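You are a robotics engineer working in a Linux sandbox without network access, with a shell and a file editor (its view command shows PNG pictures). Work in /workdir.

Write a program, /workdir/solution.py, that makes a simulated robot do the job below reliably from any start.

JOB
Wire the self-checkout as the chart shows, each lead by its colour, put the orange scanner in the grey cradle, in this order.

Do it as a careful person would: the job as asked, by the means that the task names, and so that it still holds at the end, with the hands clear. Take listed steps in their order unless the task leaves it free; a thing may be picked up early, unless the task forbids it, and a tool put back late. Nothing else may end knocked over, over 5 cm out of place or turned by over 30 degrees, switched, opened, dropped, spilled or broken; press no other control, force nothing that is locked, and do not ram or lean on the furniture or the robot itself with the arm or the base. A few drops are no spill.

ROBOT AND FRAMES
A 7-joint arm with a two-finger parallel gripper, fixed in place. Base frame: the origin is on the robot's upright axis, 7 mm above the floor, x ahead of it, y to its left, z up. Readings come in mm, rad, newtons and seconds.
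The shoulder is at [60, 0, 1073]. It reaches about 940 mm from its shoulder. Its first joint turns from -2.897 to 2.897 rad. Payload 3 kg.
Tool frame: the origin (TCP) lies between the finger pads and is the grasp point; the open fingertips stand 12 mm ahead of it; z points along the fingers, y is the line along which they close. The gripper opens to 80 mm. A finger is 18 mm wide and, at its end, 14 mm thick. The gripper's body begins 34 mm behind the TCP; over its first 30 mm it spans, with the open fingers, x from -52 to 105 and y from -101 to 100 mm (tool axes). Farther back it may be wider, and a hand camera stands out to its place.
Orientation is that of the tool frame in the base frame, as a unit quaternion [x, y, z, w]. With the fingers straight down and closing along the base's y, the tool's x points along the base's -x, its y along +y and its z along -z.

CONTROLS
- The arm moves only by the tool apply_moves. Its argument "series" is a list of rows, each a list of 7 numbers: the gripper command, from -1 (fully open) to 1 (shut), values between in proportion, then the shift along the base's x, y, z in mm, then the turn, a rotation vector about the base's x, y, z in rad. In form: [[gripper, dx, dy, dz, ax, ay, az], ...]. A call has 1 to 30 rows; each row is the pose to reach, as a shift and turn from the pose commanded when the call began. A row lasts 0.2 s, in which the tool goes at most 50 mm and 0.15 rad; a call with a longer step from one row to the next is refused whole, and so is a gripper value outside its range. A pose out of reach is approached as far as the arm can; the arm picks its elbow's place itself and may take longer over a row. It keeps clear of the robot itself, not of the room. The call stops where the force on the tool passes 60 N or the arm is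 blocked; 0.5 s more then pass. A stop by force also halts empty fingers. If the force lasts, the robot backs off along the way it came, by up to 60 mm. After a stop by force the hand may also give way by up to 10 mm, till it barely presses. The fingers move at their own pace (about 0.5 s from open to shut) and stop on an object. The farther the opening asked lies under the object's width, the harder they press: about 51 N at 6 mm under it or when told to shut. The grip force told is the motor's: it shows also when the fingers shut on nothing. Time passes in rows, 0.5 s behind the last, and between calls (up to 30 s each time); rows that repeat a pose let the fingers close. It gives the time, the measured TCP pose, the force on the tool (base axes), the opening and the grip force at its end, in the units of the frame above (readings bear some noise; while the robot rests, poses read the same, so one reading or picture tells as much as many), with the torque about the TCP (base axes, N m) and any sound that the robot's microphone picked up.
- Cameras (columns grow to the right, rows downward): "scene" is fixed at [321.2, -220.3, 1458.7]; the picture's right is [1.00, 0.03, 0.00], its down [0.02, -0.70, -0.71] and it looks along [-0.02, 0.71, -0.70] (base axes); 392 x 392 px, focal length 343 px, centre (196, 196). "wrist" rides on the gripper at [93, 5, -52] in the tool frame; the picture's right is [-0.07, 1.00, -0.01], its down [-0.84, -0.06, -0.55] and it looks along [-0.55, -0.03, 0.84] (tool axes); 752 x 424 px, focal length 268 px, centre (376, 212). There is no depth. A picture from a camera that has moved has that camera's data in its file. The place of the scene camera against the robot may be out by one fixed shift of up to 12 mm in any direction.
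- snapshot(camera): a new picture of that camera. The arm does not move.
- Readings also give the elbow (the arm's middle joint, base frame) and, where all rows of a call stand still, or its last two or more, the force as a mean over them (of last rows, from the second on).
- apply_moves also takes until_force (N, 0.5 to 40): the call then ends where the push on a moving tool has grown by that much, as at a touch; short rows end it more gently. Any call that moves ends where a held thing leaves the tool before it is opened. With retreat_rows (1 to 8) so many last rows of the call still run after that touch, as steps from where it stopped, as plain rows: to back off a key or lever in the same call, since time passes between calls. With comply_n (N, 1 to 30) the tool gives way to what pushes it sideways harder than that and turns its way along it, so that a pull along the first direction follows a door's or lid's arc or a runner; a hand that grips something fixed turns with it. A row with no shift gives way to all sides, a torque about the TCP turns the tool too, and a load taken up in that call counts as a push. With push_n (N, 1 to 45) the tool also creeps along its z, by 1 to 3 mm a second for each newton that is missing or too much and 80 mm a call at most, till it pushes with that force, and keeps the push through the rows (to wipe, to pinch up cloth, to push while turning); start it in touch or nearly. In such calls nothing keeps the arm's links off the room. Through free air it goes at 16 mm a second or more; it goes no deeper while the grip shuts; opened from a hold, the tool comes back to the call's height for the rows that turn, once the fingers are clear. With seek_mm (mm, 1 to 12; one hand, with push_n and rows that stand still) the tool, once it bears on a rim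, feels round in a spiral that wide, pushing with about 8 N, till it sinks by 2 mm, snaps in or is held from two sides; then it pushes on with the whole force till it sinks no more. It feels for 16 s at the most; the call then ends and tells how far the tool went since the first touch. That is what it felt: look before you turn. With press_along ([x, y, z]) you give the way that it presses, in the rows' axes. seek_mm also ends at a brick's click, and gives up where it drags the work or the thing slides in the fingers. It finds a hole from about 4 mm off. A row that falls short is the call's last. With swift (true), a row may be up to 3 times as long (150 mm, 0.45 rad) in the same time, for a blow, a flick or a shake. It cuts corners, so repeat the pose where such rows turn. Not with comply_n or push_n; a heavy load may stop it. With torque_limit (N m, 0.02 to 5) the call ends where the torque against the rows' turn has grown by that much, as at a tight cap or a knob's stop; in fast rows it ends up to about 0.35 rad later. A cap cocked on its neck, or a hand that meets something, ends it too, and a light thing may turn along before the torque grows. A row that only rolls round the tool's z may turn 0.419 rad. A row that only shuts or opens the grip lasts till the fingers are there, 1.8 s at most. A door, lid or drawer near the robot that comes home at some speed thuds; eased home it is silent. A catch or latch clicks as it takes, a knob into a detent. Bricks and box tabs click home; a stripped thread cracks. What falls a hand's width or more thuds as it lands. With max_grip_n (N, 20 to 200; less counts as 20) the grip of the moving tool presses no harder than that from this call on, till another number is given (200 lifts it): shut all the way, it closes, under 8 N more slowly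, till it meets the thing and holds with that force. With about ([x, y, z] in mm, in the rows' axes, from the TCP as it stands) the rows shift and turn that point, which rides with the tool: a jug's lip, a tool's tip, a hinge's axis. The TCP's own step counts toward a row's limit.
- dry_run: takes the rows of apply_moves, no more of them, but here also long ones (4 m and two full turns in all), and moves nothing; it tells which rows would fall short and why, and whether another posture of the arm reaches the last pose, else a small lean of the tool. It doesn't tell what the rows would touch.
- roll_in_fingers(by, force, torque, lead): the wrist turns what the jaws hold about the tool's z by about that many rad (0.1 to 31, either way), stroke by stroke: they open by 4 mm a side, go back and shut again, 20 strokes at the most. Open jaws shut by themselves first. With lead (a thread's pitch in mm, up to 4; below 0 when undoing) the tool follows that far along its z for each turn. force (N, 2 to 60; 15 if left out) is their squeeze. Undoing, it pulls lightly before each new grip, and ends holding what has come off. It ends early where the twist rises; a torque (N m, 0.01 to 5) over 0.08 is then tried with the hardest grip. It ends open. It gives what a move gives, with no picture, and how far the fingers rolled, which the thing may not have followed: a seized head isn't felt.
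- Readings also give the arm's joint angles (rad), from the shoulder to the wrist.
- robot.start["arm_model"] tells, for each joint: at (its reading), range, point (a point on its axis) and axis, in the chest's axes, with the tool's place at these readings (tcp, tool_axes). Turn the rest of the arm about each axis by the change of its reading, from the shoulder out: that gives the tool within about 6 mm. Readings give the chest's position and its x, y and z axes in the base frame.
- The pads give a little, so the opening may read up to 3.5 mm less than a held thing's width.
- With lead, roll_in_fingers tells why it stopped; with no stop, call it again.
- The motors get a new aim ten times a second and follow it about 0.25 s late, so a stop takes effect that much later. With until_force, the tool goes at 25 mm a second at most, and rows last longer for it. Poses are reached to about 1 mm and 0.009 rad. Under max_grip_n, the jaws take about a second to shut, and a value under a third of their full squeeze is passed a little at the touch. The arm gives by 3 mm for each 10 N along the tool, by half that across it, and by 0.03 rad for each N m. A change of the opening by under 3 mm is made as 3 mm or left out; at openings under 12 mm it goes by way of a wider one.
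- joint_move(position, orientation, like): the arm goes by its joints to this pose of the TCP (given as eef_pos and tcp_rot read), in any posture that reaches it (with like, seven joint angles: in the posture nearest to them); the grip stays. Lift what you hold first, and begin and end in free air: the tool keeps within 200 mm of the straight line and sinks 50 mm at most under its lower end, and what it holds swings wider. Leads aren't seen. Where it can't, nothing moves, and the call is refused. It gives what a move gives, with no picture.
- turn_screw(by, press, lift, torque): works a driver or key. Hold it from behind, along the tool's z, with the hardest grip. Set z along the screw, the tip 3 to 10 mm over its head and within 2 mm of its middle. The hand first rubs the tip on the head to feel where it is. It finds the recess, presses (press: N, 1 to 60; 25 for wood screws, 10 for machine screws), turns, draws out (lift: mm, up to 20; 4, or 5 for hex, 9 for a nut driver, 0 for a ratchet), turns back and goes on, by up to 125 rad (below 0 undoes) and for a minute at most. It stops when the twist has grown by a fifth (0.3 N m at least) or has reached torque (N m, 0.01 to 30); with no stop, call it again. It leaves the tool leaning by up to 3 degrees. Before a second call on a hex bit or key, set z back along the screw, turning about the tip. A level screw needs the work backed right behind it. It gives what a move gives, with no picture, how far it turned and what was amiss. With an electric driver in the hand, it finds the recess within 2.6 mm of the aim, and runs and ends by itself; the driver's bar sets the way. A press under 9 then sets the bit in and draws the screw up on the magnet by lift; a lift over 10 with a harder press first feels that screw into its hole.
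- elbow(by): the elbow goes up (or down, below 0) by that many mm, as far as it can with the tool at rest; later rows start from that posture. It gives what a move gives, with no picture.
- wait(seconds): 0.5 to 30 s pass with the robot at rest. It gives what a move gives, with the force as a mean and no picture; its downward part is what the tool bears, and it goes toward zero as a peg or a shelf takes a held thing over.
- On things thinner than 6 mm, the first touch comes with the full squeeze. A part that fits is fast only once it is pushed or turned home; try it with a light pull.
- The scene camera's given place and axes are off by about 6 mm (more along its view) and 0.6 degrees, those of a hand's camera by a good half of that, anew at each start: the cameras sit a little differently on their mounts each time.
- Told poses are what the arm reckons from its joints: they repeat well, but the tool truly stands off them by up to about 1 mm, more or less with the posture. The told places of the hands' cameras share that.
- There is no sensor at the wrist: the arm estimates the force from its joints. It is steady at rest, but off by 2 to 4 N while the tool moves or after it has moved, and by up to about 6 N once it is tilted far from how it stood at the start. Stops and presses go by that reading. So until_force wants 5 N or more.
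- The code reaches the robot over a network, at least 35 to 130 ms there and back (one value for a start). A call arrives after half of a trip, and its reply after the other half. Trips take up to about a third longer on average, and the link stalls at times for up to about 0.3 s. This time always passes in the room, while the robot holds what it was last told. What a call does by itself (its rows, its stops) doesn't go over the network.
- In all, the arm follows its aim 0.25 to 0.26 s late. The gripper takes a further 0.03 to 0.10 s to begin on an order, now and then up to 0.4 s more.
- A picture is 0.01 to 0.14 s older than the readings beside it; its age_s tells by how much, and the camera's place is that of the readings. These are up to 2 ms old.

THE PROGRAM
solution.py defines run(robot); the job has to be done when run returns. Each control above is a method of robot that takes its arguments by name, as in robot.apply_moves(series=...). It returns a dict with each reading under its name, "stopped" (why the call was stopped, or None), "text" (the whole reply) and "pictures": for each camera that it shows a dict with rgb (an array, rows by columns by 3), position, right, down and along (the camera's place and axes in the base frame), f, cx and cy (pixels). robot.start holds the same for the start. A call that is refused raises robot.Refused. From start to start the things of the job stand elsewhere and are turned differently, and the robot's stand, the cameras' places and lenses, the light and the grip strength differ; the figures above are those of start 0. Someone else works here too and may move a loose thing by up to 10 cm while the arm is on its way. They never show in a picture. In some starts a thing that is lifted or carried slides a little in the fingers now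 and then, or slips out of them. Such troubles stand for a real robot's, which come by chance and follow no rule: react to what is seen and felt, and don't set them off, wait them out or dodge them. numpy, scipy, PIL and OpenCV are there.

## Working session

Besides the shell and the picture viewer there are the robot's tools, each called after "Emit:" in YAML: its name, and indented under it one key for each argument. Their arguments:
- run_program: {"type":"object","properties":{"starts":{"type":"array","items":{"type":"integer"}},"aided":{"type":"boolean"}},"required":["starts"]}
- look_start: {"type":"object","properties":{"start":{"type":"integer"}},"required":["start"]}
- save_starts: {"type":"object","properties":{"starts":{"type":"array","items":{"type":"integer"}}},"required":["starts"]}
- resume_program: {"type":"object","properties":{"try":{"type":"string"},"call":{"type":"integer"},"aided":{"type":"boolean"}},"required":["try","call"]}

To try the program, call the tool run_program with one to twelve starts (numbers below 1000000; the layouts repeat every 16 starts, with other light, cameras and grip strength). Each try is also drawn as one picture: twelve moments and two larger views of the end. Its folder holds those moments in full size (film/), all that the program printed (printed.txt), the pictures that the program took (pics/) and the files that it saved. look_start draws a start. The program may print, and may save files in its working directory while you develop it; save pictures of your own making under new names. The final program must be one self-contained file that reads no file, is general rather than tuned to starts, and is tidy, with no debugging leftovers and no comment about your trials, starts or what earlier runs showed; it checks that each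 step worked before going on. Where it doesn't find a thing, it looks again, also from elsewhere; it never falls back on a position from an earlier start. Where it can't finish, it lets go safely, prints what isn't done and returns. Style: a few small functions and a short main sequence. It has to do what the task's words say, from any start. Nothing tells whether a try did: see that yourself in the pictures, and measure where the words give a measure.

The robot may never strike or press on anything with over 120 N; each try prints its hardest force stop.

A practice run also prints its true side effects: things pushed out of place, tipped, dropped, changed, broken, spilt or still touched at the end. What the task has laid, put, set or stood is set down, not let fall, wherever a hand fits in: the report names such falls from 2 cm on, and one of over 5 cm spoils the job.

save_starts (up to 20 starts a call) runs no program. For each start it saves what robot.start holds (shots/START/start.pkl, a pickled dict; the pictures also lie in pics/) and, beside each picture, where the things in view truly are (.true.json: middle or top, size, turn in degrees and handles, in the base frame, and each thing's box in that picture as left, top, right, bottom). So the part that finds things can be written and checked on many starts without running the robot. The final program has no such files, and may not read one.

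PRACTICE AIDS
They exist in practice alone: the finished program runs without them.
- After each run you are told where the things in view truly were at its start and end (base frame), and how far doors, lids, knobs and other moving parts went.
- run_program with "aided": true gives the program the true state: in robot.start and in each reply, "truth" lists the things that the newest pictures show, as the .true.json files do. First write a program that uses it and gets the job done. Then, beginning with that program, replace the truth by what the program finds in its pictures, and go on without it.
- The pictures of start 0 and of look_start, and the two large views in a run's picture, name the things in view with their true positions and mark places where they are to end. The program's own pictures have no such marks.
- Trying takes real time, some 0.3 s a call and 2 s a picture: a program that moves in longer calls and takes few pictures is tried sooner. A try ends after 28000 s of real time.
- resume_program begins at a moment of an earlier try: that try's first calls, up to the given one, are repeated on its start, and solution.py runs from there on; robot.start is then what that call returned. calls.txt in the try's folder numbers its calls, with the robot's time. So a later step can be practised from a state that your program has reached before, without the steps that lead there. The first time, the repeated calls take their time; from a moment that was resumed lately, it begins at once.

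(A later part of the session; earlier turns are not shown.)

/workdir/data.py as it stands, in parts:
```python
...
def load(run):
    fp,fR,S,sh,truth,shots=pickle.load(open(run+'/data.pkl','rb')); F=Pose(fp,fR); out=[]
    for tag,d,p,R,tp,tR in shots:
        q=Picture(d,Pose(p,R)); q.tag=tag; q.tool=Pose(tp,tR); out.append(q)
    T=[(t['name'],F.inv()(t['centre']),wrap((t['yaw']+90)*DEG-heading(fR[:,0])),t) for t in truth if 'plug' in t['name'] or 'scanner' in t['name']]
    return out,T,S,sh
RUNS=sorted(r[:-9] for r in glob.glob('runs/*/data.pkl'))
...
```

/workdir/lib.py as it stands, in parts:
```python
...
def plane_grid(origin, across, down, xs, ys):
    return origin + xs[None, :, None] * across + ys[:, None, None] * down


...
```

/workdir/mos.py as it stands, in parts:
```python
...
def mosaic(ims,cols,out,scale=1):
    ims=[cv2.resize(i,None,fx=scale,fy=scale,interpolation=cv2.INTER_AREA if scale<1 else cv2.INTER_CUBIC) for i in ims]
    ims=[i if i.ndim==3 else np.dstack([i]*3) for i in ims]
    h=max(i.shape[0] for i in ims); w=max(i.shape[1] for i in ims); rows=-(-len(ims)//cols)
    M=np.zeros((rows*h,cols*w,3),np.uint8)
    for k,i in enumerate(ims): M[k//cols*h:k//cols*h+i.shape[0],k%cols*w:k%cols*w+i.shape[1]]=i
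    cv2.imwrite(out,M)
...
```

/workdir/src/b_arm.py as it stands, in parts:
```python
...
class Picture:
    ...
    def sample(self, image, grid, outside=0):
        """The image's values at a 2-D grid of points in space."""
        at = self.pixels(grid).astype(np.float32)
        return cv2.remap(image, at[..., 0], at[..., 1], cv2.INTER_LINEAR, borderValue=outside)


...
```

```bash
cd /workdir && for s in 34 37 39 47; do echo "=== $s"; ./sm runs/012_start$s 90 | head -110 | awk '{printf "%s | ", $0} END {print ""}' | cut -c1-5200; done
```

```text
=== 34
TABLE 0.701627203464227 edge -306.0 hues [112.6 293.33 358.07 226.65 326.68] | NEXT blue [167 -180] 140 port 5 t 46.1 | HOLD blue 10 -3 1.2 29.0 12 side -1 tilt 10 | PUSH [-0.34 -2.17 -1.4 ] 1 | !a move ended early (None) | NEXT blue [99 -112] -179 router t 88.5 | HOLD blue 15 -3 4.7 29.0 0 side -1 tilt 10 | !a move ended early (stopped in row 10:  changed by as much as was asked; the commanded po | NEXT blue [97 -105] -179 router t 104.2 | SHOVE blue 15 [8. -8.5 0. ] [ -8 -23] yaw 269 tilt 0 | !the fingers came down on something | NEXT blue [97 -108] -177 router t 115.9 | HOLD blue 18 -3 4.7 29.0 0 side -1 tilt 10 | !a move ended early (stopped in row 10:  changed by as much as was asked; the commanded po | NEXT blue [97 -101] -176 router t 132.0 | SHOVE blue 14 [-8. -8.5 0. ] [-6 -24] yaw -87 tilt 0 | NEXT blue [86 -122] -169 router t 146.4 | HOLD blue 18 -3 4.7 29.0 0 side -1 tilt 10 | !a move ended early (None) | NEXT blue [86 -125] -169 router t 162.8 | HOLD blue 17 -3 4.7 29.0 0 side -1 tilt 10 | !a move ended early (None) | NEXT blue [86 -128] -171 router t 178.9 | SHOVE blue 2 [-8. -8.5 0. ] [3 -24] yaw -81 tilt 0 | !the fingers came down on something | NEXT blue [87 -131] -171 router t 191.3 | HOLD blue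 18 -3 4.7 29.0 0 side -1 tilt 10 | !a move ended early (None) | NEXT blue [-63 -170] -167 router t 219.0 | HOLD blue 0 -3 1.2 29.0 0 side -1 tilt 10 | !a move ended early (stopped in row 6: the held thing left the tool; the commanded pose is | NEXT blue [-57 -174] -162 router t 236.7 | HOLD blue 0 -3 1.2 29.0 0 side -1 tilt 10 | PUSH [0.36 -0.55 1.78] 0 | PUSH [0.58 4.04 0.58] 0 | PUSH [0.5 10.09 0.68] 0 | !the blue plug did not snap into the router | NEXT blue [355 -25] 120 router t 290.1 | SHOVE blue 62 [-8. 8.5 0. ] [94 -33] yaw -90 tilt 0 | NEXT blue [387 -135] -77 router t 308.6 | SHOVE blue 4 [-8. -8.5 0. ] [43. 13.28 0. ] yaw 17 tilt 0 | NEXT blue [424 -119] -58 router t 328.3 | SHOVE blue 6 [-8. -8.5 0. ] [24 4] yaw 29 tilt 0 | NEXT yellow [-143 -110] 30 reader t 348.6 | HOLD yellow 22 -8 4.7 30.0 0 side 1 tilt 28 | !the fingers did not shut on the yellow thing alone | NEXT yellow [-125 -101] 33 reader t 364.5 | SHOVE yellow 48 [25. -0. 0.] [-84 -53] yaw 212 tilt 0 | NEXT yellow [-207 -130] -43 port 2 t 386.8 | HOLD yellow 10 -3 1.2 30.0 -12 side 1 tilt 10 | PUSH [0.5 1.26 -2.8 ] 1 | !a move ended early (None) | NEXT yellow [-117 -147] 28 reader t 441.1 | SHOVE yellow 2 [-8. 9. 0.] [12 -21] yaw 119 tilt 0 | NEXT yellow [-103 -167] 18 reader t 462.8 | SHOVE yellow 2 [-8. 9. 0.] [8 -23] yaw 109 tilt 0 | NEXT yellow [-92 -192] -1 reader t 483.8 | SHOVE yellow 2 [-8. -9. 0.] [0 25] yaw 90 tilt 0 | NEXT yellow [-86 -168] 2 reader t 503.9 | SHOVE yellow 2 [-8. 9. 0.] [1 -24] yaw 93 tilt 0 | NEXT yellow [-80 -192] 0 reader t 524.5 | SHOVE yellow 2 [-8. -9. 0.] [-0 25] yaw 90 tilt 0 | NEXT yellow [-75 -169] 0 reader t 545.1 | SHOVE yellow 2 [-8. 9. 0.] [0 -24] yaw 91 tilt 0 | NEXT yellow [-71 -193] -5 reader t 565.5 | SHOVE yellow 2 [-8. -9. 0.] [1 24] yaw 87 tilt 0 | NEXT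 yellow [-65 -170] -3 reader t 585.7 | SHOVE yellow 2 [-8. 9. 0.] [-1 -24] yaw 87 tilt 0 | NEXT yellow [-64 -194] -9 reader t 606.0 | SHOVE yellow 2 [-8. -9. 0.] [3 24] yaw 82 tilt 0 | NEXT yellow [-55 -172] -8 reader t 626.3 | SHOVE yellow 2 [-8. 9. 0.] [-3 -24] yaw 83 tilt 0 | NEXT yellow [-57. -197.25 6. ] -11 reader t 646.5 | SHOVE yellow 2 [-8. -9. 0.] [4 24] yaw 79 tilt 0 | NEXT red [176 -270] -157 printer t 666.5 | HOLD red 3 -8 1.2 30.0 0 side -1 tilt 18 | PUSH [-0.64 5. -0.18] 1 | !a move ended early (None) | NEXT red [77 -215] 34 port 1 t 704.9 | HOLD red 0 -3 1.2 30.0 0 side 1 tilt 10 | PUSH [0.08 -0.73 -0.01] 1 | !a move ended early (None) | NEXT green [-32 -247] -1 card terminal t 739.0 | HOLD green 22 -8 4.7 30.0 0 side 1 tilt 0 | PUSH [-0 0] 1 | !a move ended early (None) | NEXT green [208 -159] -73 port 4 t 782.9 | HOLD green 0 -3 1.2 30.0 0 side 1 tilt 10 | PUSH [0.01 0.45 0.1 ] 1 | !a move ended early (None) | NEXT blue [432 -107] -53 router t 834.6 | HOLD blue 1 -3 1.2 29.0 0 side -1 tilt 0 | !the fingers did not shut on the blue thing alone | NEXT blue [431 -107] -53 router t 854.8 | HOLD blue 1 -3 1.2 29.0 0 side -1 tilt 0 | !the fingers did not shut on the blue thing alone | NEXT blue [430 -107] -53 router t 874.5 | SHOVE blue 2 [-8. 8.5 0. ] [-20 -14] yaw -56 tilt 0 | NEXT blue [409 -126] -68 router t 891.5 | SHOVE blue 2 [-8. 8.5 0. ] [-22 -10] yaw 25 tilt 0 | NEXT blue [382 -137] -78 router t 911.0 | SHOVE blue 5 [-8. 8.5 0. ] [-43 -10] yaw 13 tilt 0 | NEXT blue [335 -146] -108 router t 930.4 | SHOVE blue 2 [-8. -8.5 0. ] [23 -7] yaw -17 tilt 0 | NEXT blue [355 -153] -93 router t 947.6 | SHOVE blue 2 [-8. -8.5 0. ] [24 -1] yaw -4 tilt 0 | NEXT blue [375 -157] -86 router t 965.2 | SHOVE blue 2 [-8. -8.5 0. ] [24 1] yaw 4 tilt 0 | NEXT blue [394 -156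] -82 router t 983.1 | SHOVE blue 2 [-8. -8.5 0. ] [24 5] yaw 12 tilt 0 | 
=== 37
TABLE 0.7861501694193294 edge -306.0 hues [115.83 290.04 355.88 224.53 326.31] | NEXT blue [35 -71] 177 router t 47.6 | SHOVE blue 31 [-8. -8.5 0. ] [35 -60] yaw 446 tilt 15 | NEXT blue [37. -114.85 7. ] 178 router t 72.3 | SHOVE blue 21 [-14 8] [1.42 24.96 0. ] yaw 357 tilt 25 | !a move ended early (None) | NEXT blue [31 -86] 168 router t 89.5 | SHOVE blue 71 [29. -0. 0.] [98 -17] yaw 260 tilt 0 | NEXT blue [109 -82] -176 router t 108.2 | SHOVE blue 28 [-8. -8.5 0. ] [15 -42] yaw -87 tilt 0 | NEXT blue [104 -121] 177 router t 125.0 | HOLD blue 18 -3 4.7 29.0 0 side -1 tilt 10 | PUSH [0.1 -2.77 -0.15] 1 | NEXT blue [210 -146] 157 port 5 t 157.2 | HOLD blue 0 -3 1.2 29.0 0 side -1 tilt 10 | !a move ended early (stopped in row 4:  changed by as much as was asked; the commanded pos | NEXT blue [67 -87] 133 port 5 t 189.6 | SHOVE blue 4 [-8. -8.5 0. ] [-31 -31] yaw 315 tilt 0 | NEXT blue [39 -124] 157 port 5 t 205.8 | SHOVE blue 2 [-8. -8.5 0. ] [-9 -23] yaw 247 tilt 0 | NEXT blue [30 -147] 167 port 5 t 220.3 | SHOVE blue 2 [-8. 8.5 0. ] [5 24] yaw 258 tilt 0 | NEXT blue [40 -123] 159 port 5 t 234.9 | SHOVE blue 2 [-8. -8.5 0. ] [-9 -23] yaw 248 tilt 0 | NEXT blue [30 -146] 166 port 5 t 249.5 | SHOVE blue 2 [-8. 8.5 0. ] [5 24] yaw 258 tilt 0 | NEXT blue [40 -122] 158 port 5 t 264.2 | SHOVE blue 2 [-8. -8.5 0. ] [-9 -23] yaw 247 tilt 0 | NEXT blue [31 -145] 167 port 5 t 279.0 | SHOVE blue 2 [-8. 8.5 0. ] [5 24] yaw 257 tilt 0 | NEXT blue [41 -121] 157 port 5 t 293.6 | SHOVE blue 2 [-8. -8.5 0. ] [-10 -22] yaw 246 tilt 0 | NEXT yellow [-179 -74] 10 reader t 308.1 | SHOVE yellow 17 [-8. 9. 0.] [71 -69] yaw 101 tilt 15 | NEXT yellow [-166 -125] -16 reader t 333.5 | SHOVE yellow 31 [25. 0. 0.] [-67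 17] yaw 75 tilt 35 | NEXT yellow [-227 -101] -31 reader t 353.9 | SHOVE yellow 24 [14 -9] [22.86 10.11 0. ] yaw 59 tilt 0 | NEXT yellow [-214 -90] -20 reader t 374.1 | SHOVE yellow 23 [-8. 9. 0.] [-14 -42] yaw 251 tilt 0 | NEXT yellow [-160 -152] -1 port 2 t 390.2 | HOLD yellow 0 -3 1.2 30.0 0 side 1 tilt 10 | PUSH [-0.11 -0.04 0.09] 1 | !a move ended early (None) | NEXT yellow [-115 -56] 32 reader t 425.3 | SHOVE yellow 14 [-8. 9. 0.] [-5 -69] yaw 90 tilt 15 | NEXT yellow [-90 -88] 14 reader t 448.9 | HOLD yellow 3 -8 1.2 30.0 0 side 1 tilt 28 | PUSH [-0.37 -0.9 0.07] 1 | !a move ended early (None) | NEXT red [90 -226] 155 printer t 482.6 | HOLD red 7 -8 1.2 24.0 0 side -1 tilt 18 | !a move ended early (None) | NEXT red [45 -290] -4 port 1 t 516.7 | HOLD red 13 -3 1.2 24.0 0 side 1 tilt 10 | PUSH [0.2 -1.54 -1.7 ] 1 | !a move ended early (None) | NEXT red [-340 -100] 125 printer t 565.9 | SHOVE red 2 [-8. -9. 0.] [-21. -13.56 0. ] yaw 303 tilt 0 | NEXT red [-361 -114] 138 printer t 582.7 | SHOVE red 2 [-8. -9. 0.] [-16 -18] yaw 228 tilt 0 | NEXT red [-376 -133] 145 printer t 601.0 | SHOVE red 2 [-8. 9. 0.] [14 20] yaw 235 tilt 0 | NEXT red [-362 -114] 145 printer t 618.1 | SHOVE red 2 [-8. -9. 0.] [-14 -20] yaw 234 tilt 0 | NEXT red [-376 -132] 150 printer t 636.5 | SHOVE red 2 [-8. 9. 0.] [14 20] yaw 236 tilt 0 | NEXT red [-362 -113] 144 printer t 655.5 | SHOVE red 2 [-8. -9. 0.] [-14 -20] yaw 234 tilt 0 | NEXT red [-376 -132] 146 printer t 674.5 | SHOVE red 2 [-8. 9. 0.] [14 20] yaw 236 tilt 0 | NEXT red [-362 -113] 145 printer t 692.6 | SHOVE red 2 [-8. -9. 0.] [-14 -20] yaw 234 tilt 0 | NEXT red [-377 -131] 147 printer t 709.1 | SHOVE red 2 [-8. 9. 0.] [13 20] yaw 237 tilt 0 | NEXT red [-362 -112] 144 printer t 726.6 | SHOVE red 2 [-8. -9. 0.] [-14 -20] yaw 234 tilt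 0 | NEXT red [-376 -130] 147 printer t 744.5 | SHOVE red 2 [-8. 9. 0.] [13 20] yaw 237 tilt 0 | NEXT red [-360 -112] 145 printer t 762.2 | SHOVE red 2 [-8. -9. 0.] [-14 -20] yaw 235 tilt 0 | NEXT green [-168 -247] 63 card terminal t 790.2 | HOLD green 18 -3 4.7 30.0 12 side 1 tilt 10 | !a move ended early (stopped in row 14:  changed by as much as was asked; the commanded po | !nothing green is seen on the table | !nothing green is seen on the table | !nothing green is seen on the table | !the arm was stopped on its way | !nothing green is seen on the table | !nothing green is seen on the table | !nothing green is seen on the table | !nothing green is seen on the table | !the arm was stopped on its way | !the arm was stopped on its way | !nothing green is seen on the table | !nothing green is seen on the table | !nothing green is seen on the table | NEXT blue [34 -136] 164 port 5 t 969.7 | HOLD blue 0 -3 1.2 29.0 0 side -1 tilt 10 | !a move ended early (stopped in row 4:  changed by as much as was asked; the commanded pos | NEXT blue [-2 -112] 159 port 5 t 1001.9 | HOLD blue 0 -3 1.2 29.0 0 side -1 tilt 10 | PUSH [0.26 -4.16 -0.18] 1 | NEXT red [-375 -130] 151 printer t 1032.9 | HOLD red 3 -8 1.2 30.0 0 side -1 tilt 18 | PUSH [0.12 -0.95 -0.56] 1 | !a move ended early (None) | !nothing green is seen on the table | !nothing green is seen on the table | !nothing green is seen on the table | 
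=== 39
TABLE 0.3637372463150541 edge -306.0 hues [110.8 286.34 352.28 224.66 321.46] | NEXT blue [184 -28] -177 router t 43.6 | SHOVE orange 65 [46 22] [-16.58 -68.01 0. ] yaw 76 tilt 15 | NEXT blue [184 -28] -176 router t 65.1 | SHOVE orange 32 [52. 0. 0.] [-23 8] yaw 53 tilt 0 | NEXT blue [184 -28] -176 router t 83.9 | SHOVE orange 30 [52. -0. 0.] [-23 8] yaw 51 tilt 0 | NEXT blue [184 -29] -177 router t 102.3 | SHOVE orange 32 [46 -22] [24.17 6.38 0. ] yaw -40 tilt 15 | NEXT blue [184 -28] -176 router t 117.0 | SHOVE orange 33 [46 -22] [23.46 8.63 0. ] yaw -35 tilt 25 | NEXT blue [184 -28] -178 router t 131.9 | SHOVE orange 47 [46 22] [-20.42 -40.1 0. ] yaw 90 tilt 0 | NEXT blue [184 -28] -177 router t 153.5 | HOLD orange 0 -10 12.5 60.0 0 side 1 tilt 18 | SETDOWN [-0.19 0.26 3.41] | NEXT blue [184 -29] -178 router t 183.5 | SHOVE blue 105 [29. 0. 0.] [21 -12] yaw 95 tilt 15 | NEXT blue [199 -29] -173 router t 207.1 | SHOVE blue 101 [29. 0. 0.] [23 -9] yaw 90 tilt 0 | NEXT blue [210 -23] -173 router t 229.9 | SHOVE blue 108 [29. 0. 0.] [22 -10] yaw 100 tilt 15 | NEXT blue [221 -19] -180 router t 253.3 | SHOVE blue 117 [29. 0. 0.] [21 -12] yaw 95 tilt 15 | NEXT blue [235 -14] -172 router t 278.0 | SHOVE blue 127 [29. 0. 0.] [21 -12] yaw 95 tilt 15 | NEXT blue [247 -9] 180 router t 301.6 | SHOVE blue 149 [-8. 8.5 0. ] [13 20] yaw 91 tilt 35 | NEXT blue [228 -13] -158 router t 326.1 | SHOVE blue 120 [29. 0. 0.] [24 -5] yaw 90 tilt 15 | NEXT yellow [57 -80] 25 reader t 350.9 | SHOVE yellow 50 [25. 0. 0.] [-90 -43] yaw -90 tilt 0 | NEXT yellow [-28 -107] 10 reader t 368.5 | HOLD yellow 3 -8 1.2 30.0 0 side 1 tilt 18 | PUSH [-0.19 -1. 0.4 ] 1 | !a move ended early (None) | NEXT yellow [40 -119] 31 port 2 t 414.3 | HOLD yellow 0 -3 1.2 30.0 0 side 1 tilt 10 | PUSH [-0.26 -0.41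 0.1 ] 1 | !a move ended early (None) | NEXT red [93 -253] -147 printer t 465.1 | HOLD red 3 -8 1.2 30.0 0 side -1 tilt 18 | PUSH [-0.93 -1.93 -2.5 ] 1 | !a move ended early (None) | NEXT red [51 -214] 43 port 1 t 516.1 | SHOVE red 49 [-8. -9. 0.] [-8 69] yaw 312 tilt 0 | NEXT red [22 -178] 67 port 1 t 534.6 | SHOVE red 57 [14 -9] [-22.34 39.06 0. ] yaw 335 tilt 0 | NEXT red [2 -161] 73 port 1 t 553.6 | SHOVE red 69 [-8. -9. 0.] [-45 53] yaw 345 tilt 0 | NEXT red [-44 -117] 98 port 1 t 573.6 | SHOVE red 48 [-14 -9] [-68.47 14.56 0. ] yaw 186 tilt 0 | NEXT red [-105 -103] 89 port 1 t 595.3 | SHOVE red 49 [-14 -9] [-36.89 25.78 0. ] yaw 270 tilt 0 | NEXT red [-121 -83] 83 port 1 t 612.4 | HOLD red 25 -3 4.7 24.0 -24 side 1 tilt 28 | PUSH [-0.16 -1.65 0.38] 1 | !a move ended early (None) | NEXT green [-179 -193] -7 card terminal t 648.8 | SHOVE green 49 [-8. -9. 0.] [67 73] yaw 83 tilt 0 | NEXT green [-225 -90] 27 port 4 t 673.2 | HOLD orange 24 -10 12.5 60.0 -15 side 1 tilt 10 | SETDOWN [-0.35 0.78 0.62] | NEXT green [-225 -90] 44 port 4 t 705.2 | HOLD green 23 -3 4.7 30.0 -12 side 1 tilt 10 | PUSH [-0.87 3.45 -1.3 ] 0 | !a move ended early (None) | NEXT green [-163 -178] 39 card terminal t 760.0 | HOLD green 20 -3 4.7 30.0 0 side 1 tilt 10 | PUSH [0.78 -0.93 -2.2 ] 1 | !a move ended early (None) | NEXT blue [242 -6] -158 router t 819.2 | SHOVE blue 279 [-8. 8.5 0. ] [4 24] yaw 90 tilt 25 | !a move ended early (None) | NEXT blue [242 -3] -95 port 5 t 843.7 | SHOVE blue 130 [14 8] [-92.02 -39.14 0. ] yaw 90 tilt 15 | !a move ended early (None) | NEXT blue [241 -7] -158 router t 868.6 | SHOVE blue 278 [-8. 8.5 0. ] [4 24] yaw 90 tilt 25 | !a move ended early (None) | NEXT blue [243 -2] -104 router t 893.5 | SHOVE blue 135 [14 8] [-96.15 -27.47 0. ] yaw 90 tilt 15 | NEXT blue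 [239 -7] -163 router t 917.5 | SHOVE blue 263 [-8. 8.5 0. ] [5 24] yaw 90 tilt 25 | !a move ended early (None) | NEXT blue [243 -3] -105 router t 941.9 | SHOVE blue 130 [14 8] [-96.17 -27.41 0. ] yaw 90 tilt 15 | NEXT blue [240 -7] -156 router t 965.9 | SHOVE blue 257 [14 8] [6.14 24.23 0. ] yaw 90 tilt 15 | NEXT blue [246 -9] -176 router t 989.2 | SHOVE blue 147 [-8. 8.5 0. ] [14 20] yaw 449 tilt 35 | NEXT blue [239 -9] -123 router t 1011.7 | SHOVE blue 146 [14 8] [-100. -0.48 0. ] yaw 90 tilt 0 | NEXT blue [234 -11] -144 router t 1036.0 | SHOVE blue 280 [14 8] [1.85 24.93 0. ] yaw 90 tilt 15 | NEXT blue [245 -10] -178 router t 1059.5 | SHOVE blue 198 [-8. 8.5 0. ] [12 21] yaw 94 tilt 15 | NEXT blue [240 -12] -124 router t 1083.2 | SHOVE blue 147 [14 8] [-99.98 1.97 0. ] yaw 90 tilt 0 | NEXT blue [233 -12] -142 router t 1107.1 | SHOVE blue 239 [14 8] [-94.06 33.96 0. ] yaw 90 tilt 35 | NEXT blue [241 -7] 36 router t 1129.8 | SHOVE blue 276 [14 8] [5.92 24.29 0. ] yaw 90 tilt 15 | HOLD orange 2 -10 12.5 60.0 15 side 1 tilt 10 | STAGE [-190. -164. 13.] | SETDOWN [-0.89 0.16 0.32] | HOLD orange 1 -10 12.5 60.0 15 side 1 tilt 10 | STAGE [-190. -164. 13.] | SETDOWN [-0.97 0.52 0.42] | HOLD orange 0 -10 12.5 60.0 0 side 1 tilt 10 | 
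=== 47
TABLE 0.1355886838304059 edge -304.0 hues [121.21 293.73 354.86 225.27 326.35] | NEXT blue [212 -41] -144 router t 46.3 | SHOVE orange 75 [-52. 0. 0.] [53 -44] yaw 85 tilt 25 | NEXT blue [213 -40] -145 router t 68.5 | SHOVE blue 34 [-8. -8.5 0. ] [61 -78] yaw 90 tilt 35 | NEXT blue [151 -111] 172 router t 92.5 | HOLD blue 10 -3 1.2 23.0 12 side -1 tilt 10 | PUSH [0. -1.07 0.19] 1 | NEXT blue [205 -72] 161 port 5 t 122.1 | SHOVE orange 63 [52. 0. 0.] [-49 -49] yaw 100 tilt 15 | NEXT blue [205 -72] 161 port 5 t 146.8 | SHOVE orange 25 [0. 22. 0.] [ -2 -69] yaw 88 tilt 25 | NEXT blue [205 -72] 161 port 5 t 169.2 | HOLD blue 15 -8 4.7 29.0 0 side -1 tilt 18 | PUSH [0.04 -0.82 -0.22] 1 | !a move ended early (None) | NEXT yellow [-117 -57] -44 reader t 200.7 | SHOVE yellow 29 [-8. 9. 0.] [-69 -72] yaw 90 tilt 15 | NEXT yellow [-101 -180] -20 reader t 224.5 | HOLD yellow 3 -8 1.2 30.0 0 side 1 tilt 18 | PUSH [-0.41 0.7 0.17] 1 | !a move ended early (None) | NEXT yellow [-165 -131] -55 port 2 t 256.9 | HOLD yellow 0 -3 1.2 30.0 0 side 1 tilt 10 | PUSH [-0.18 0.69 -0.44] 1 | !a move ended early (None) | NEXT red [11 -242] -175 printer t 290.3 | HOLD red 3 -8 1.2 30.0 0 side -1 tilt 18 | PUSH [-0.13 -1.05 -0.82] 1 | NEXT red [9 -173] 24 port 1 t 320.7 | HOLD red 4 -3 1.2 24.0 0 side 1 tilt 10 | PUSH [-0.14 0.82 0.12] 1 | !a move ended early (None) | NEXT green [-202 -227] 39 card terminal t 353.4 | HOLD green 19 -3 4.7 30.0 0 side 1 tilt 10 | !a move ended early (None) | NEXT green [-148 -213] -23 card terminal t 378.8 | HOLD green 32 1 1.2 30.0 36 side 1 tilt 10 | !the fingers did not shut on the green thing alone | NEXT green [-171 -202] -24 card terminal t 397.8 | SHOVE green 29 [-8. 9. 0.] [-17 -41] yaw 67 tilt 0 | !the fingers came down on something | NEXT green [-170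 -204] -24 card terminal t 416.4 | HOLD green 10 1 1.2 24.0 0 side 1 tilt 10 | PUSH [0.16 0.34 0.28] 1 | !a move ended early (None) | NEXT green [-154 -117] 173 port 4 t 450.7 | HOLD green 0 -3 1.2 30.0 0 side -1 tilt 10 | PUSH [0.08 0.68 -0.3 ] 1 | !a move ended early (None) | NEXT yellow [-104 -17] -38 reader t 486.7 | SHOVE yellow 225 [-14 9] [-1.7 24.94 0. ] yaw 90 tilt 25 | !a move ended early (None) | NEXT yellow [-111 2] -158 reader t 511.7 | SHOVE yellow 169 [8. 9. 0.] [-18 16] yaw 90 tilt 35 | !the fingers came down on something | NEXT yellow [-112 1] -160 reader t 533.1 | SHOVE yellow 135 [14 9] [-17.72 17.64 0. ] yaw 90 tilt 35 | !the fingers came down on something | NEXT yellow [-112 0] -160 reader t 553.2 | SHOVE yellow 172 [8. 9. 0.] [-17 18] yaw 90 tilt 35 | !the fingers came down on something | NEXT yellow [-117 5] -180 reader t 572.8 | SHOVE yellow 136 [8. 9. 0.] [-16 18] yaw 90 tilt 35 | !the fingers came down on something | NEXT yellow [-116 3] -179 reader t 590.8 | !there is no room for the hand at the yellow thing | NEXT yellow [-117 5] 175 reader t 599.7 | !there is no room for the hand at the yellow thing | NEXT yellow [-116 4] 177 reader t 608.1 | !there is no room for the hand at the yellow thing | NEXT yellow [-116 1] -175 reader t 616.6 | !there is no room for the hand at the yellow thing | NEXT yellow [-116 4] 178 reader t 625.4 | !there is no room for the hand at the yellow thing | NEXT yellow [-117 5] 175 reader t 634.3 | !there is no room for the hand at the yellow thing | NEXT yellow [-116 4] 179 reader t 642.9 | !there is no room for the hand at the yellow thing | NEXT yellow [-117 5] 175 reader t 651.6 | !there is no room for the hand at the yellow thing | NEXT yellow [-117 4] 177 reader t 660.2 | !there is no room for the hand at the yellow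 thing | HOLD orange 36 -22 12.5 60.0 -30 side 1 tilt 28 | SETDOWN [0.1 0.41 0.15] | !the arm was stopped on its way | !nothing orange is seen on the table | !the arm was stopped on its way | !the arm was stopped on its way | !nothing orange is seen on the table | !the arm was stopped on its way | !nothing orange is seen on the table | !nothing orange is seen on the table | !nothing orange is seen on the table | !nothing orange is seen on the table | !nothing orange is seen on the table | !nothing orange is seen on the table | !nothing orange is seen on the table | !nothing orange is seen on the table | RESULT 7 False | 
```

```bash
cd /workdir && ls runs/012_start34; nproc; grep -n -B4 "ended early (None)" runs/012_start34/log.txt | ./lg | cut -c1-200 | head -50
```

```text
cal.pkl
calls.txt
film
film.png
held.pkl
log.txt
pics
printed.txt
solution.py
2
68-PUSH [-0.34 -2.17 -1.4 ] 1
69-   #56 apply t=82.5 p=[80.3 -18.5 37.1] F=[-2.6 -37.1 8.0] w=16.0/56.4 1
70-   #57 apply t=84.3 p=[80.4 -18.4 37.1] F=[-0.2 0.2 0.1] w=22.1/0.1 1
71-   #58 apply t=85.9 p=[80.1 -32.1 100.8] F=[0.4 -0.3 -1.1] w=22.1/0.1 5
72:Trying again: a move ended early (None)
--
145-  ~hover blue at [87.1 -123.0 7.0] pitch 0.0 score 0.84 true-off [1.2 0.2 0.0] dyaw 0 tilt 90 h 14
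146-   #106 apply t=155.0 p=[89.5 -122.4 44.1] F=[0.2 0.1 0.5] w=29.1/0.1 2
147-   #107 apply t=157.6 p=[89.9 -120.4 20.2] F=[-0.4 5.9 3.0] w=29.4/2.6 {'until_force': 7} 10
148:Trying again: a move ended early (None)
--
161-  ~hover blue at [87.1 -125.9 7.0] pitch 0.0 score 0.88 true-off [1.4 0.0 0.0] dyaw -0 tilt 90 h 14
162-   #116 apply t=171.3 p=[89.4 -125.6 43.7] F=[0.3 0.3 -0.2] w=29.1/0.0 2
163-   #117 apply t=173.8 p=[89.6 -123.7 20.2] F=[0.7 5.0 3.7] w=29.4/1.7 {'until_force': 7} 10
164:Trying again: a move ended early (None)
--
192-   #135 apply t=200.8 p=[90.9 -131.7 44.2] F=[1.0 1.1 -1.3] w=29.1/0.0 2
193-   #136 apply t=203.3 p=[90.6 -131.1 19.0] F=[-0.4 2.9 2.5] w=29.1/0.7 {'until_force': 7} 10
194-   #137 apply t=204.3 p=[90.2 -129.7 19.5] F=[0.6 6.1 2.1] w=16.5/56.4 1
195-   #138 apply t=206.1 p=[89.6 -131.8 77.0] F=[-0.8 12.1 -6.0] w=16.5/56.1 6
196:Trying again: a move ended early (None)
--
368-PUSH [ 0.5   1.26 -2.8 ] 1
369-   #262 apply t=431.8 p=[-40.0 -19.1 39.1] F=[1.8 -50.4 6.4] w=16.8/55.8 1
370-   #263 apply t=434.4 p=[-40.0 -19.1 39.1] F=[-0.0 0.4 -0.1] w=23.0/0.1 1
371-   #264 apply t=435.9 p=[-40.8 -27.9 105.0] F=[1.9 0.2 -0.8] w=23.0/0.1 5
372:Trying again: a move ended early (None)
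--
554-PUSH [-0.64  5.   -0.18] 1
555-   #394 apply t=697.9 p=[-345.3 -24.8 39.1] F=[0.7 -24.5 3.1] w=16.8/56.5 1
556-   #395 apply t=699.6 p=[-345.3 -24.8 39.1] F=[-1.5 -0.6 -0.6] w=23.0/0.0 1
557-   #396 apply t=701.2 p=[-344.0 -41.4 100.4] F=[-1.2 -0.2 0.2] w=23.0/0.1 5
558:Trying again: a move ended early (None)
--
585-PUSH [ 0.08 -0.73 -0.01] 1
586-   #415 apply t=730.2 p=[-79.9 -19.0 38.5] F=[0.3 -19.9 6.2] w=16.8/56.0 1
587-   #416 apply t=732.3 p=[-79.9 -19.0 38.5] F=[-0.6 -0.5 1.1] w=23.0/0.0 1
588-   #417 apply t=733.9 p=[-80.0 -38.8 99.8] F=[-0.9 -0.3 -0.4] w=23.0/0.0 5
589:Trying again: a move ended early (None)
--
618-PUSH [-0.2  0.7  0. ] 1
619-   #438 apply t=773.2 p=[200.2 -24.6 41.0] F=[-5.4 -27.1 9.2] w=16.8/55.6 1
620-   #439 apply t=775.4 p=[200.2 -24.7 41.0] F=[-0.7 -0.4 1.0] w=23.0/0.0 1
621-   #440 apply t=776.9 p=[200.4 -41.6 99.3] F=[-0.7 1.2 -0.1] w=23.0/0.0 5
622:Trying again: a move ended early (None)
--
650-PUSH [0.01 0.45 0.1 ] 1
651-   #460 apply t=820.4 p=[40.3 -18.9 38.6] F=[-0.2 -15.9 6.5] w=16.8/56.6 1
652-   #461 apply t=821.8 p=[40.4 -18.8 38.6] F=[0.7 1.0 0.6] w=23.0/0.1 1
653-   #462 apply t=823.5 p=[40.5 -39.1 99.9] F=[-0.4 0.2 -0.2] w=23.0/0.2 5
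```

View /workdir/runs/012_start39/film.png

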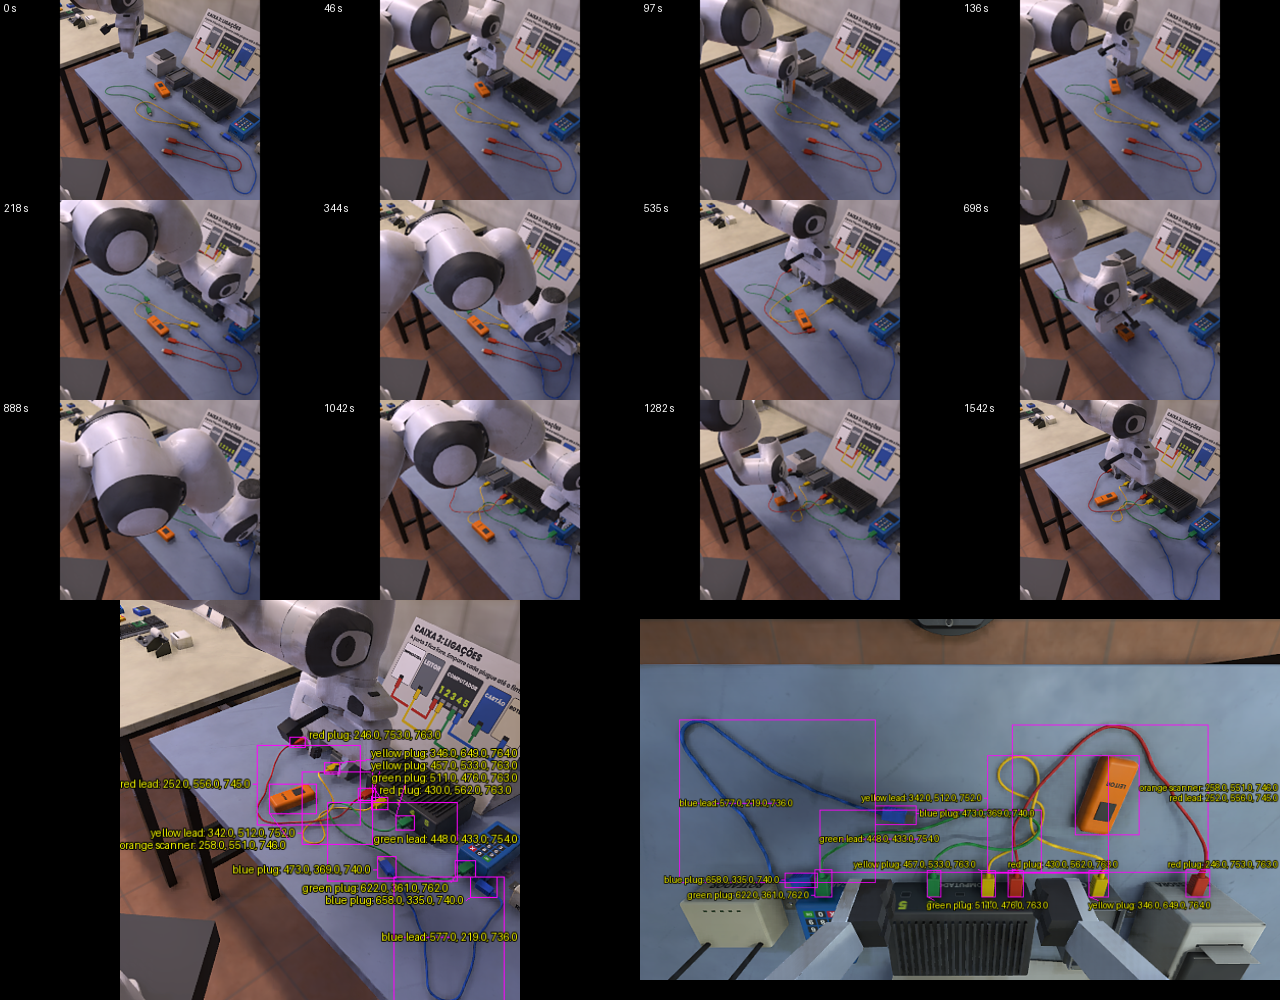

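```bash
cd /workdir && sed -n 56,72p runs/012_start34/log.txt | cut -c1-330; sed -n 50,60p runs/012_start34/calls.txt | cut -c1-300
```

```text
   #47 apply t=60.1 (4.3) p=[168.3, -182.9, 79.7] F=[-0.5, 1.2, -0.6] w=16.0/56.0 {} 7
   #48 apply t=62.7 (6.7) p=[79.2, -83.9, 80.0] F=[-0.2, 0.4, -1.3] w=16.2/56.2 {} 10
   #49 snap wrist 
  ~expected blue at [79.2, -80.9, 72.4] pitch 0.1 score 0.00 true-off [-0.4, -0.1, 0.6] dyaw 1 tilt 86 h 18
  ~along blue at [79.7, -83.6, 72.4] pitch 0.1 score 0.63 true-off [2.3, 0.4, 0.6] dyaw 1 tilt 86 h 18
  ~slid blue at [79.3, -93.5, 72.4] pitch -6.1 score 0.68 true-off [12.1, 0.1, 1.9] dyaw 1 tilt 86 h 18
   #50 apply t=64.2 (3.3) p=[79.9, -34.3, 51.2] F=[0.6, 0.1, -0.1] w=16.2/56.1 {} 4
   #51 apply t=65.6 (2.5) p=[79.7, -31.7, 37.8] F=[-0.8, 0.1, 0.7] w=16.2/56.3 {'until_force': 8} 4
   #52 apply t=67.0 (2.3) p=[80.1, -28.9, 38.4] F=[-0.6, 0.6, 2.6] w=16.2/55.7 {'until_force': 9} 11 stopped in row 4: the force on the tool changed by as much as was asked; the commanded pose now lies on the row's line, as far along as the tool got
   #53 apply t=76.8 (14.2) p=[80.6, -24.7, 38.6] F=[1.2, -1.7, 0.4] w=16.0/56.1 {'push_n': 12, 'seek_mm': 4} 4 the tool went since the first touch: [2.4, 2.2, 0.3] stopped in row 4: it sank and bears again, or is held from two sides; the commanded pose is now the measured one
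   #54 apply t=78.8 (2.6) p=[80.8, -24.2, 38.5] F=[0.1, -0.7, 0.3] w=16.0/55.8 {'until_force': 25} 9 stopped in row 7: the force on the tool changed by as much as was asked; the commanded pose now lies on the row's line, as far along as the tool got
   #55 apply t=81.8 (5.1) p=[80.3, -18.5, 37.2] F=[-2.8, -37.2, 8.2] w=16.0/55.9 {'until_force': 40} 12 heard: snap
PUSH [-0.34 -2.17 -1.4 ] 1
   #56 apply t=82.5 (0.8) p=[80.3, -18.5, 37.1] F=[-2.6, -37.1, 8.0] w=16.0/56.4 {} 1
   #57 apply t=84.3 (2.3) p=[80.4, -18.4, 37.1] F=[-0.2, 0.2, 0.1] w=22.1/0.1 {} 1
   #58 apply t=85.9 (1.0) p=[80.1, -32.1, 100.8] F=[0.4, -0.3, -1.1] w=22.1/0.1 {} 5
Trying again: a move ended early (None)
50 64.2 s apply_moves
51 65.6 s apply_moves
52 67.0 s apply_moves
53 76.8 s apply_moves
54 78.8 s apply_moves
55 81.8 s apply_moves
56 82.5 s apply_moves
57 84.3 s apply_moves
58 85.9 s apply_moves
59 86.7 s apply_moves
60 88.5 s joint_move
```

```bash
cd /workdir && grep -nE "scene|NEXT|seated|~check" runs/012_start47/log.txt | sed -n '18,62p' | cut -c1-190
```

```text
131:  scene b(206,-72,161/88) y(-92,-185,-39/83) y(-118,-57,-44/82) r(11,-243,-175/90) r(41,-180,-157/87) g(-148,-214,-26/87) g(-228,-266,49/84) o(-17,-121,178/86)
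132:NEXT blue [205.6  -72.06   7.  ] 161 port 5 t 169.2
135:  scene b(205,-72,161/92) r(42,-180,-154/94) o(-9,-121,-4/83)
162:  scene y(-92,-185,-39/82) y(-118,-58,-44/81) r(12,-243,-176/88) r(42,-180,-155/87) g(-148,-214,-26/88) g(-228,-266,48/84) o(-17,-121,177/86)
163:NEXT yellow [-117.71  -57.62    6.  ] -44 reader t 200.7
166:  scene y(-118,-58,-44/90) o(-16,-122,-3/93)
176:  scene y(-102,-180,-20/84) y(-170,-131,-55/79) r(11,-243,-175/90) r(41,-180,-155/87) g(-149,-214,-26/88) g(-229,-266,50/84) o(-17,-121,-2/86)
177:NEXT yellow [-101.95 -180.33    6.  ] -20 reader t 224.5
180:  scene b(103,-5,-127/61) y(-101,-181,-21/92) y(-169,-132,-58/87) r(43,-180,-154/93) r(12,-244,-174/62) g(-147,-215,-27/94) g(-228,-265,43/51) o(-16,-121,-2/90)
207:  scene y(-165,-132,-55/84) r(12,-243,-175/90) r(42,-180,-155/86) g(-148,-214,-24/88) g(-228,-266,49/84) o(-17,-121,-2/86)
208:NEXT yellow [-165.29 -131.85    6.  ] -55 port 2 t 256.9
211:  scene b(100,-3,-109/60) y(-165,-133,-54/91) r(47,-177,10/57) o(-17,-122,178/94)
238:  scene r(12,-243,-175/89) r(42,-180,-155/87) g(-226,-268,44/84) g(-148,-214,-25/66) o(-16,-121,178/87)
239:NEXT red [  11.81 -242.93    6.  ] -175 printer t 290.3
242:  scene b(90,1,-117/59) r(12,-243,-175/93) r(42,-180,-155/91) g(-225,-268,43/91) g(-149,-214,-24/72) o(-16,-121,-2/74)
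265:  ~seated red at [-344.7, -16.0, 30.1] pitch 0.0 score 0.00 true-off [0.7, -0.2, -0.1] dyaw 1 tilt 90 h 12
268:  scene r(9,-174,24/85) g(-224,-261,37/73) g(-148,-214,-24/66) o(-17,-121,-3/86)
269:NEXT red [   9.05 -173.74    6.  ] 24 port 1 t 320.7
272:  scene r(9,-175,24/92) g(-149,-215,-24/70) o(-16,-121,-3/94)
299:  scene g(-147,-214,-25/67) g(-203,-228,39/67) o(-17,-121,177/87)
300:NEXT green [-202.64 -227.84    6.  ] 39 card terminal t 353.4
303:  scene g(-200,-228,40/82) g(-147,-214,-24/81) o(-16,-122,179/79)
321:  scene g(-227,-113,77/86) g(-149,-214,-23/67) o(-17,-121,-2/85)
322:NEXT green [-148.87 -213.76    6.  ] -23 card terminal t 378.8
325:  scene b(108,-2,-128/61) g(-226,-113,79/90) g(-148,-214,-21/80) o(-17,-122,178/88)
339:  scene g(-227,-113,79/85) g(-171,-202,-24/68) o(-17,-121,-3/86)
340:NEXT green [-171.46 -202.06    6.  ] -24 card terminal t 397.8
343:  scene y(-21,-4,-122/58) g(-226,-113,80/90) g(-172,-203,-23/79) o(-17,-122,178/89)
353:  scene g(-227,-113,79/84) g(-171,-204,-24/66) o(-17,-121,-3/85)
354:NEXT green [-170.56 -204.41    6.  ] -24 card terminal t 416.4
357:  scene g(-226,-113,80/90) g(-171,-204,-24/80) o(-17,-122,177/87)
384:  scene y(-105,-17,-31/48) g(-154,-117,173/85) o(-16,-121,-2/77)
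385:NEXT green [-154.16 -117.49    6.  ] 173 port 4 t 450.7
388:  scene y(-104,-17,170/70) g(-153,-118,175/94) o(-16,-122,178/91)
415:  ~check reader[0. 0. 0.] yellow at [-199.8, -15.9, 30.0] pitch 0.0 score -0.50 true-off [-6.3, -96.3, -13.0] dyaw 17 tilt 60 h 44
416:  ~check printer[0.6 1.5 0. ] red at [-344.7, -16.0, 30.1] pitch 0.0 score 0.90 true-off [0.6, -1.5, -1.1] dyaw 4 tilt 90 h 13
419:  ~check port 5[ 1.  -0.4  0. ] blue at [79.9, -16.0, 29.9] pitch 0.0 score 0.69 true-off [1.0, -0.4, 0.1] dyaw -0 tilt 90 h 14
420:  ~check port 2[-0.8  2.8  0. ] yellow at [-40.0, -16.0, 30.1] pitch 0.0 score 0.81 true-off [1.1, -0.3, -0.1] dyaw -0 tilt 90 h 13
421:  ~check port 1[1.1 2.3 0. ] red at [-80.0, -16.0, 30.0] pitch 0.0 score 0.78 true-off [0.5, -1.3, -0.0] dyaw 4 tilt 90 h 13
422:  ~check port 4[0.5 3.  0. ] green at [40.1, -15.9, 29.9] pitch 0.0 score 0.85 true-off [0.9, 0.3, 0.1] dyaw -0 tilt 90 h 12
425:  ~check router[0.1 0.4 0. ] blue at [344.9, -16.1, 29.6] pitch 0.0 score 0.94 true-off [0.1, -0.5, 0.4] dyaw -0 tilt 90 h 15
426:  ~check card terminal[-0.5  1.3  0. ] green at [199.9, -15.8, 29.7] pitch 0.0 score 0.93 true-off [1.1, -0.8, 0.3] dyaw -0 tilt 90 h 13
429:  scene y(-104,-17,-38/47) o(-17,-121,178/77)
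430:NEXT yellow [-104.15  -17.42    6.  ] -38 reader t 486.7
433:  scene y(-104,-16,149/67) o(-17,-122,-3/72)
```

View /workdir/runs/012_start37/film.png

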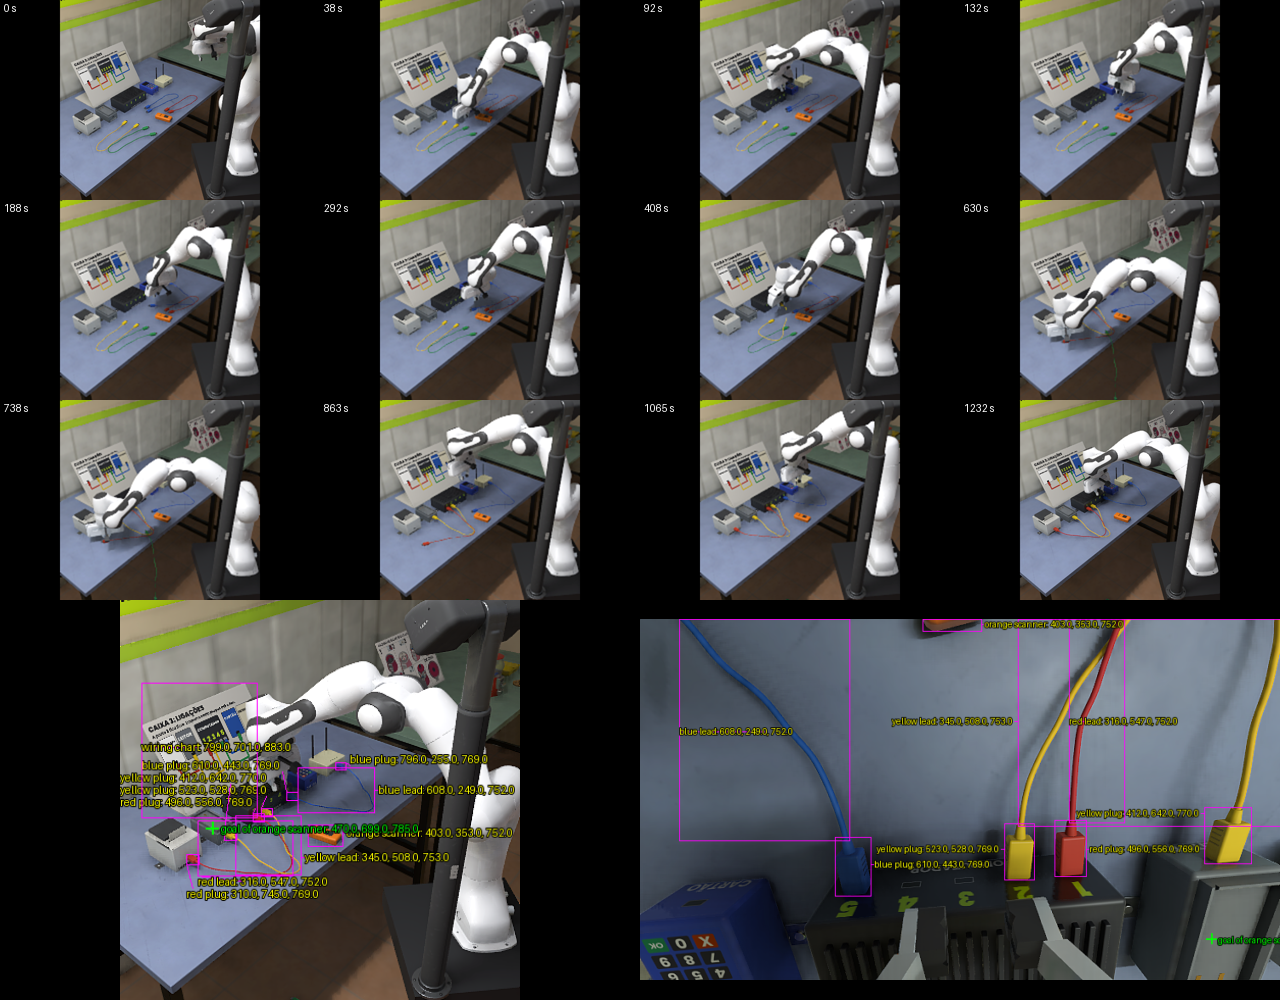

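```bash
cd /workdir && cat data.py; ls -d runs/007*; cat mos.py; cat runs/012_start37/printed.txt | tail -5 | cut -c1-300
```

```text
from lib import *
import pickle,glob,dev
np.set_printoptions(precision=2,suppress=True,linewidth=170)
def load(run):
    fp,fR,S,sh,truth,shots=pickle.load(open(run+'/data.pkl','rb')); F=Pose(fp,fR); out=[]
    for tag,d,p,R,tp,tR in shots:
        q=Picture(d,Pose(p,R)); q.tag=tag; q.tool=Pose(tp,tR); out.append(q)
    T=[(t['name'],F.inv()(t['centre']),wrap((t['yaw']+90)*DEG-heading(fR[:,0])),t) for t in truth if 'plug' in t['name'] or 'scanner' in t['name']]
    return out,T,S,sh
RUNS=sorted(r[:-9] for r in glob.glob('runs/*/data.pkl'))
def tint_of(P):
    p=[q for q in P if q.tag=='over'][0]; c=chroma(p.rgb); g=plane_grid(np.zeros(3),X,Y,np.arange(-300,300,5.),np.arange(-250,-50,5.)); return np.median(p.sample(c.real.copy(),g))+1j*np.median(p.sample(c.imag.copy(),g))
def box(im,p,pose,half,c):
    h=cv2.convexHull(np.float32(p.pixels(pose(lattice(*[(-a,a) for a in half]))))); cv2.polylines(im,[np.int32(h*8)],True,c,1,cv2.LINE_AA,3)
runs/007_start32
runs/007_start33
runs/007_start34
runs/007_start35
runs/007_start36
runs/007_start38
runs/007_start39
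runs/007_start41
runs/007_start42
runs/007_start43
runs/007_start45
runs/007_start46
import sys, cv2, numpy as np
def mosaic(ims,cols,out,scale=1):
    ims=[cv2.resize(i,None,fx=scale,fy=scale,interpolation=cv2.INTER_AREA if scale<1 else cv2.INTER_CUBIC) for i in ims]
    ims=[i if i.ndim==3 else np.dstack([i]*3) for i in ims]
    h=max(i.shape[0] for i in ims); w=max(i.shape[1] for i in ims); rows=-(-len(ims)//cols)
    M=np.zeros((rows*h,cols*w,3),np.uint8)
    for k,i in enumerate(ims): M[k//cols*h:k//cols*h+i.shape[0],k%cols*w:k%cols*w+i.shape[1]]=i
    cv2.imwrite(out,M)
if __name__=='__main__':
    out,cols,scale=sys.argv[1],int(sys.argv[2]),float(sys.argv[3]); ims=[]
    for f in sys.argv[4:]:
        i=cv2.imread(f); cv2.putText(i,f.split('/')[-1][:-4],(3,14),0,.5,(255,255,0),1); ims.append(i)
    mosaic(ims,cols,out,scale)
    self.arm.travel(pose)
    ~~~~~~~~~~~~~~~^^^^^^
  File "solution.py", line 189, in travel
    raise Trouble("the arm was stopped on its way")
<run_path>.Trouble: the arm was stopped on its way
```

```bash
cd /workdir && cat > t1.py <<'E'
from data import *
from mos import mosaic
ims=[]
for r in RUNS:
    if '007' not in r: continue
    P,T,S,sh=load(r); p=[q for q in P if q.tag=='over'][0]
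    im=p.sample(p.rgb,plane_grid(3*Z,X,Y,np.arange(-520,520,2.0),np.arange(30,-330,-2.0)))[...,::-1].copy()
    cv2.putText(im,str(int(r[-2:])%16),(3,18),0,.6,(255,255,255),2); ims.append(im)
mosaic(ims,3,'v/a.png')
E
python3 t1.py; grep -B1 "stopped on its way" runs/012_start47/log.txt | head -4 | cut -c1-250; grep -B3 CRADLE runs/012_start47/log.txt | cut -c1-200;  grep -A4 "SETDOWN" runs/012_start47/log.txt | cut -c1-300
```

```text
   #420 joint t=708.3 (6.6) p=[-219.2, 38.7, 168.2] F=[-6.6, -4.9, -8.2] w=53.1/0.1 {} 0
Trying again: the arm was stopped on its way
--
   #435 joint t=730.2 (1.7) p=[228.2, -179.9, 260.0] F=[0.4, -0.8, -0.2] w=53.7/0.0 {} 0
SETDOWN [0.1  0.41 0.15]
   #418 apply t=705.8 (3.8) p=[-199.7, 44.7, 73.6] F=[0.3, -1.2, -0.1] w=54.0/0.4 {} 1
   #419 apply t=706.8 (3.2) p=[-200.3, 43.5, 112.9] F=[-1.6, -2.1, -1.7] w=53.7/0.1 {} 2
   #420 joint t=708.3 (6.6) p=[-219.2, 38.7, 168.2] F=[-6.6, -4.9, -8.2] w=53.1/0.1 {} 0
Trying again: the arm was stopped on its way
```

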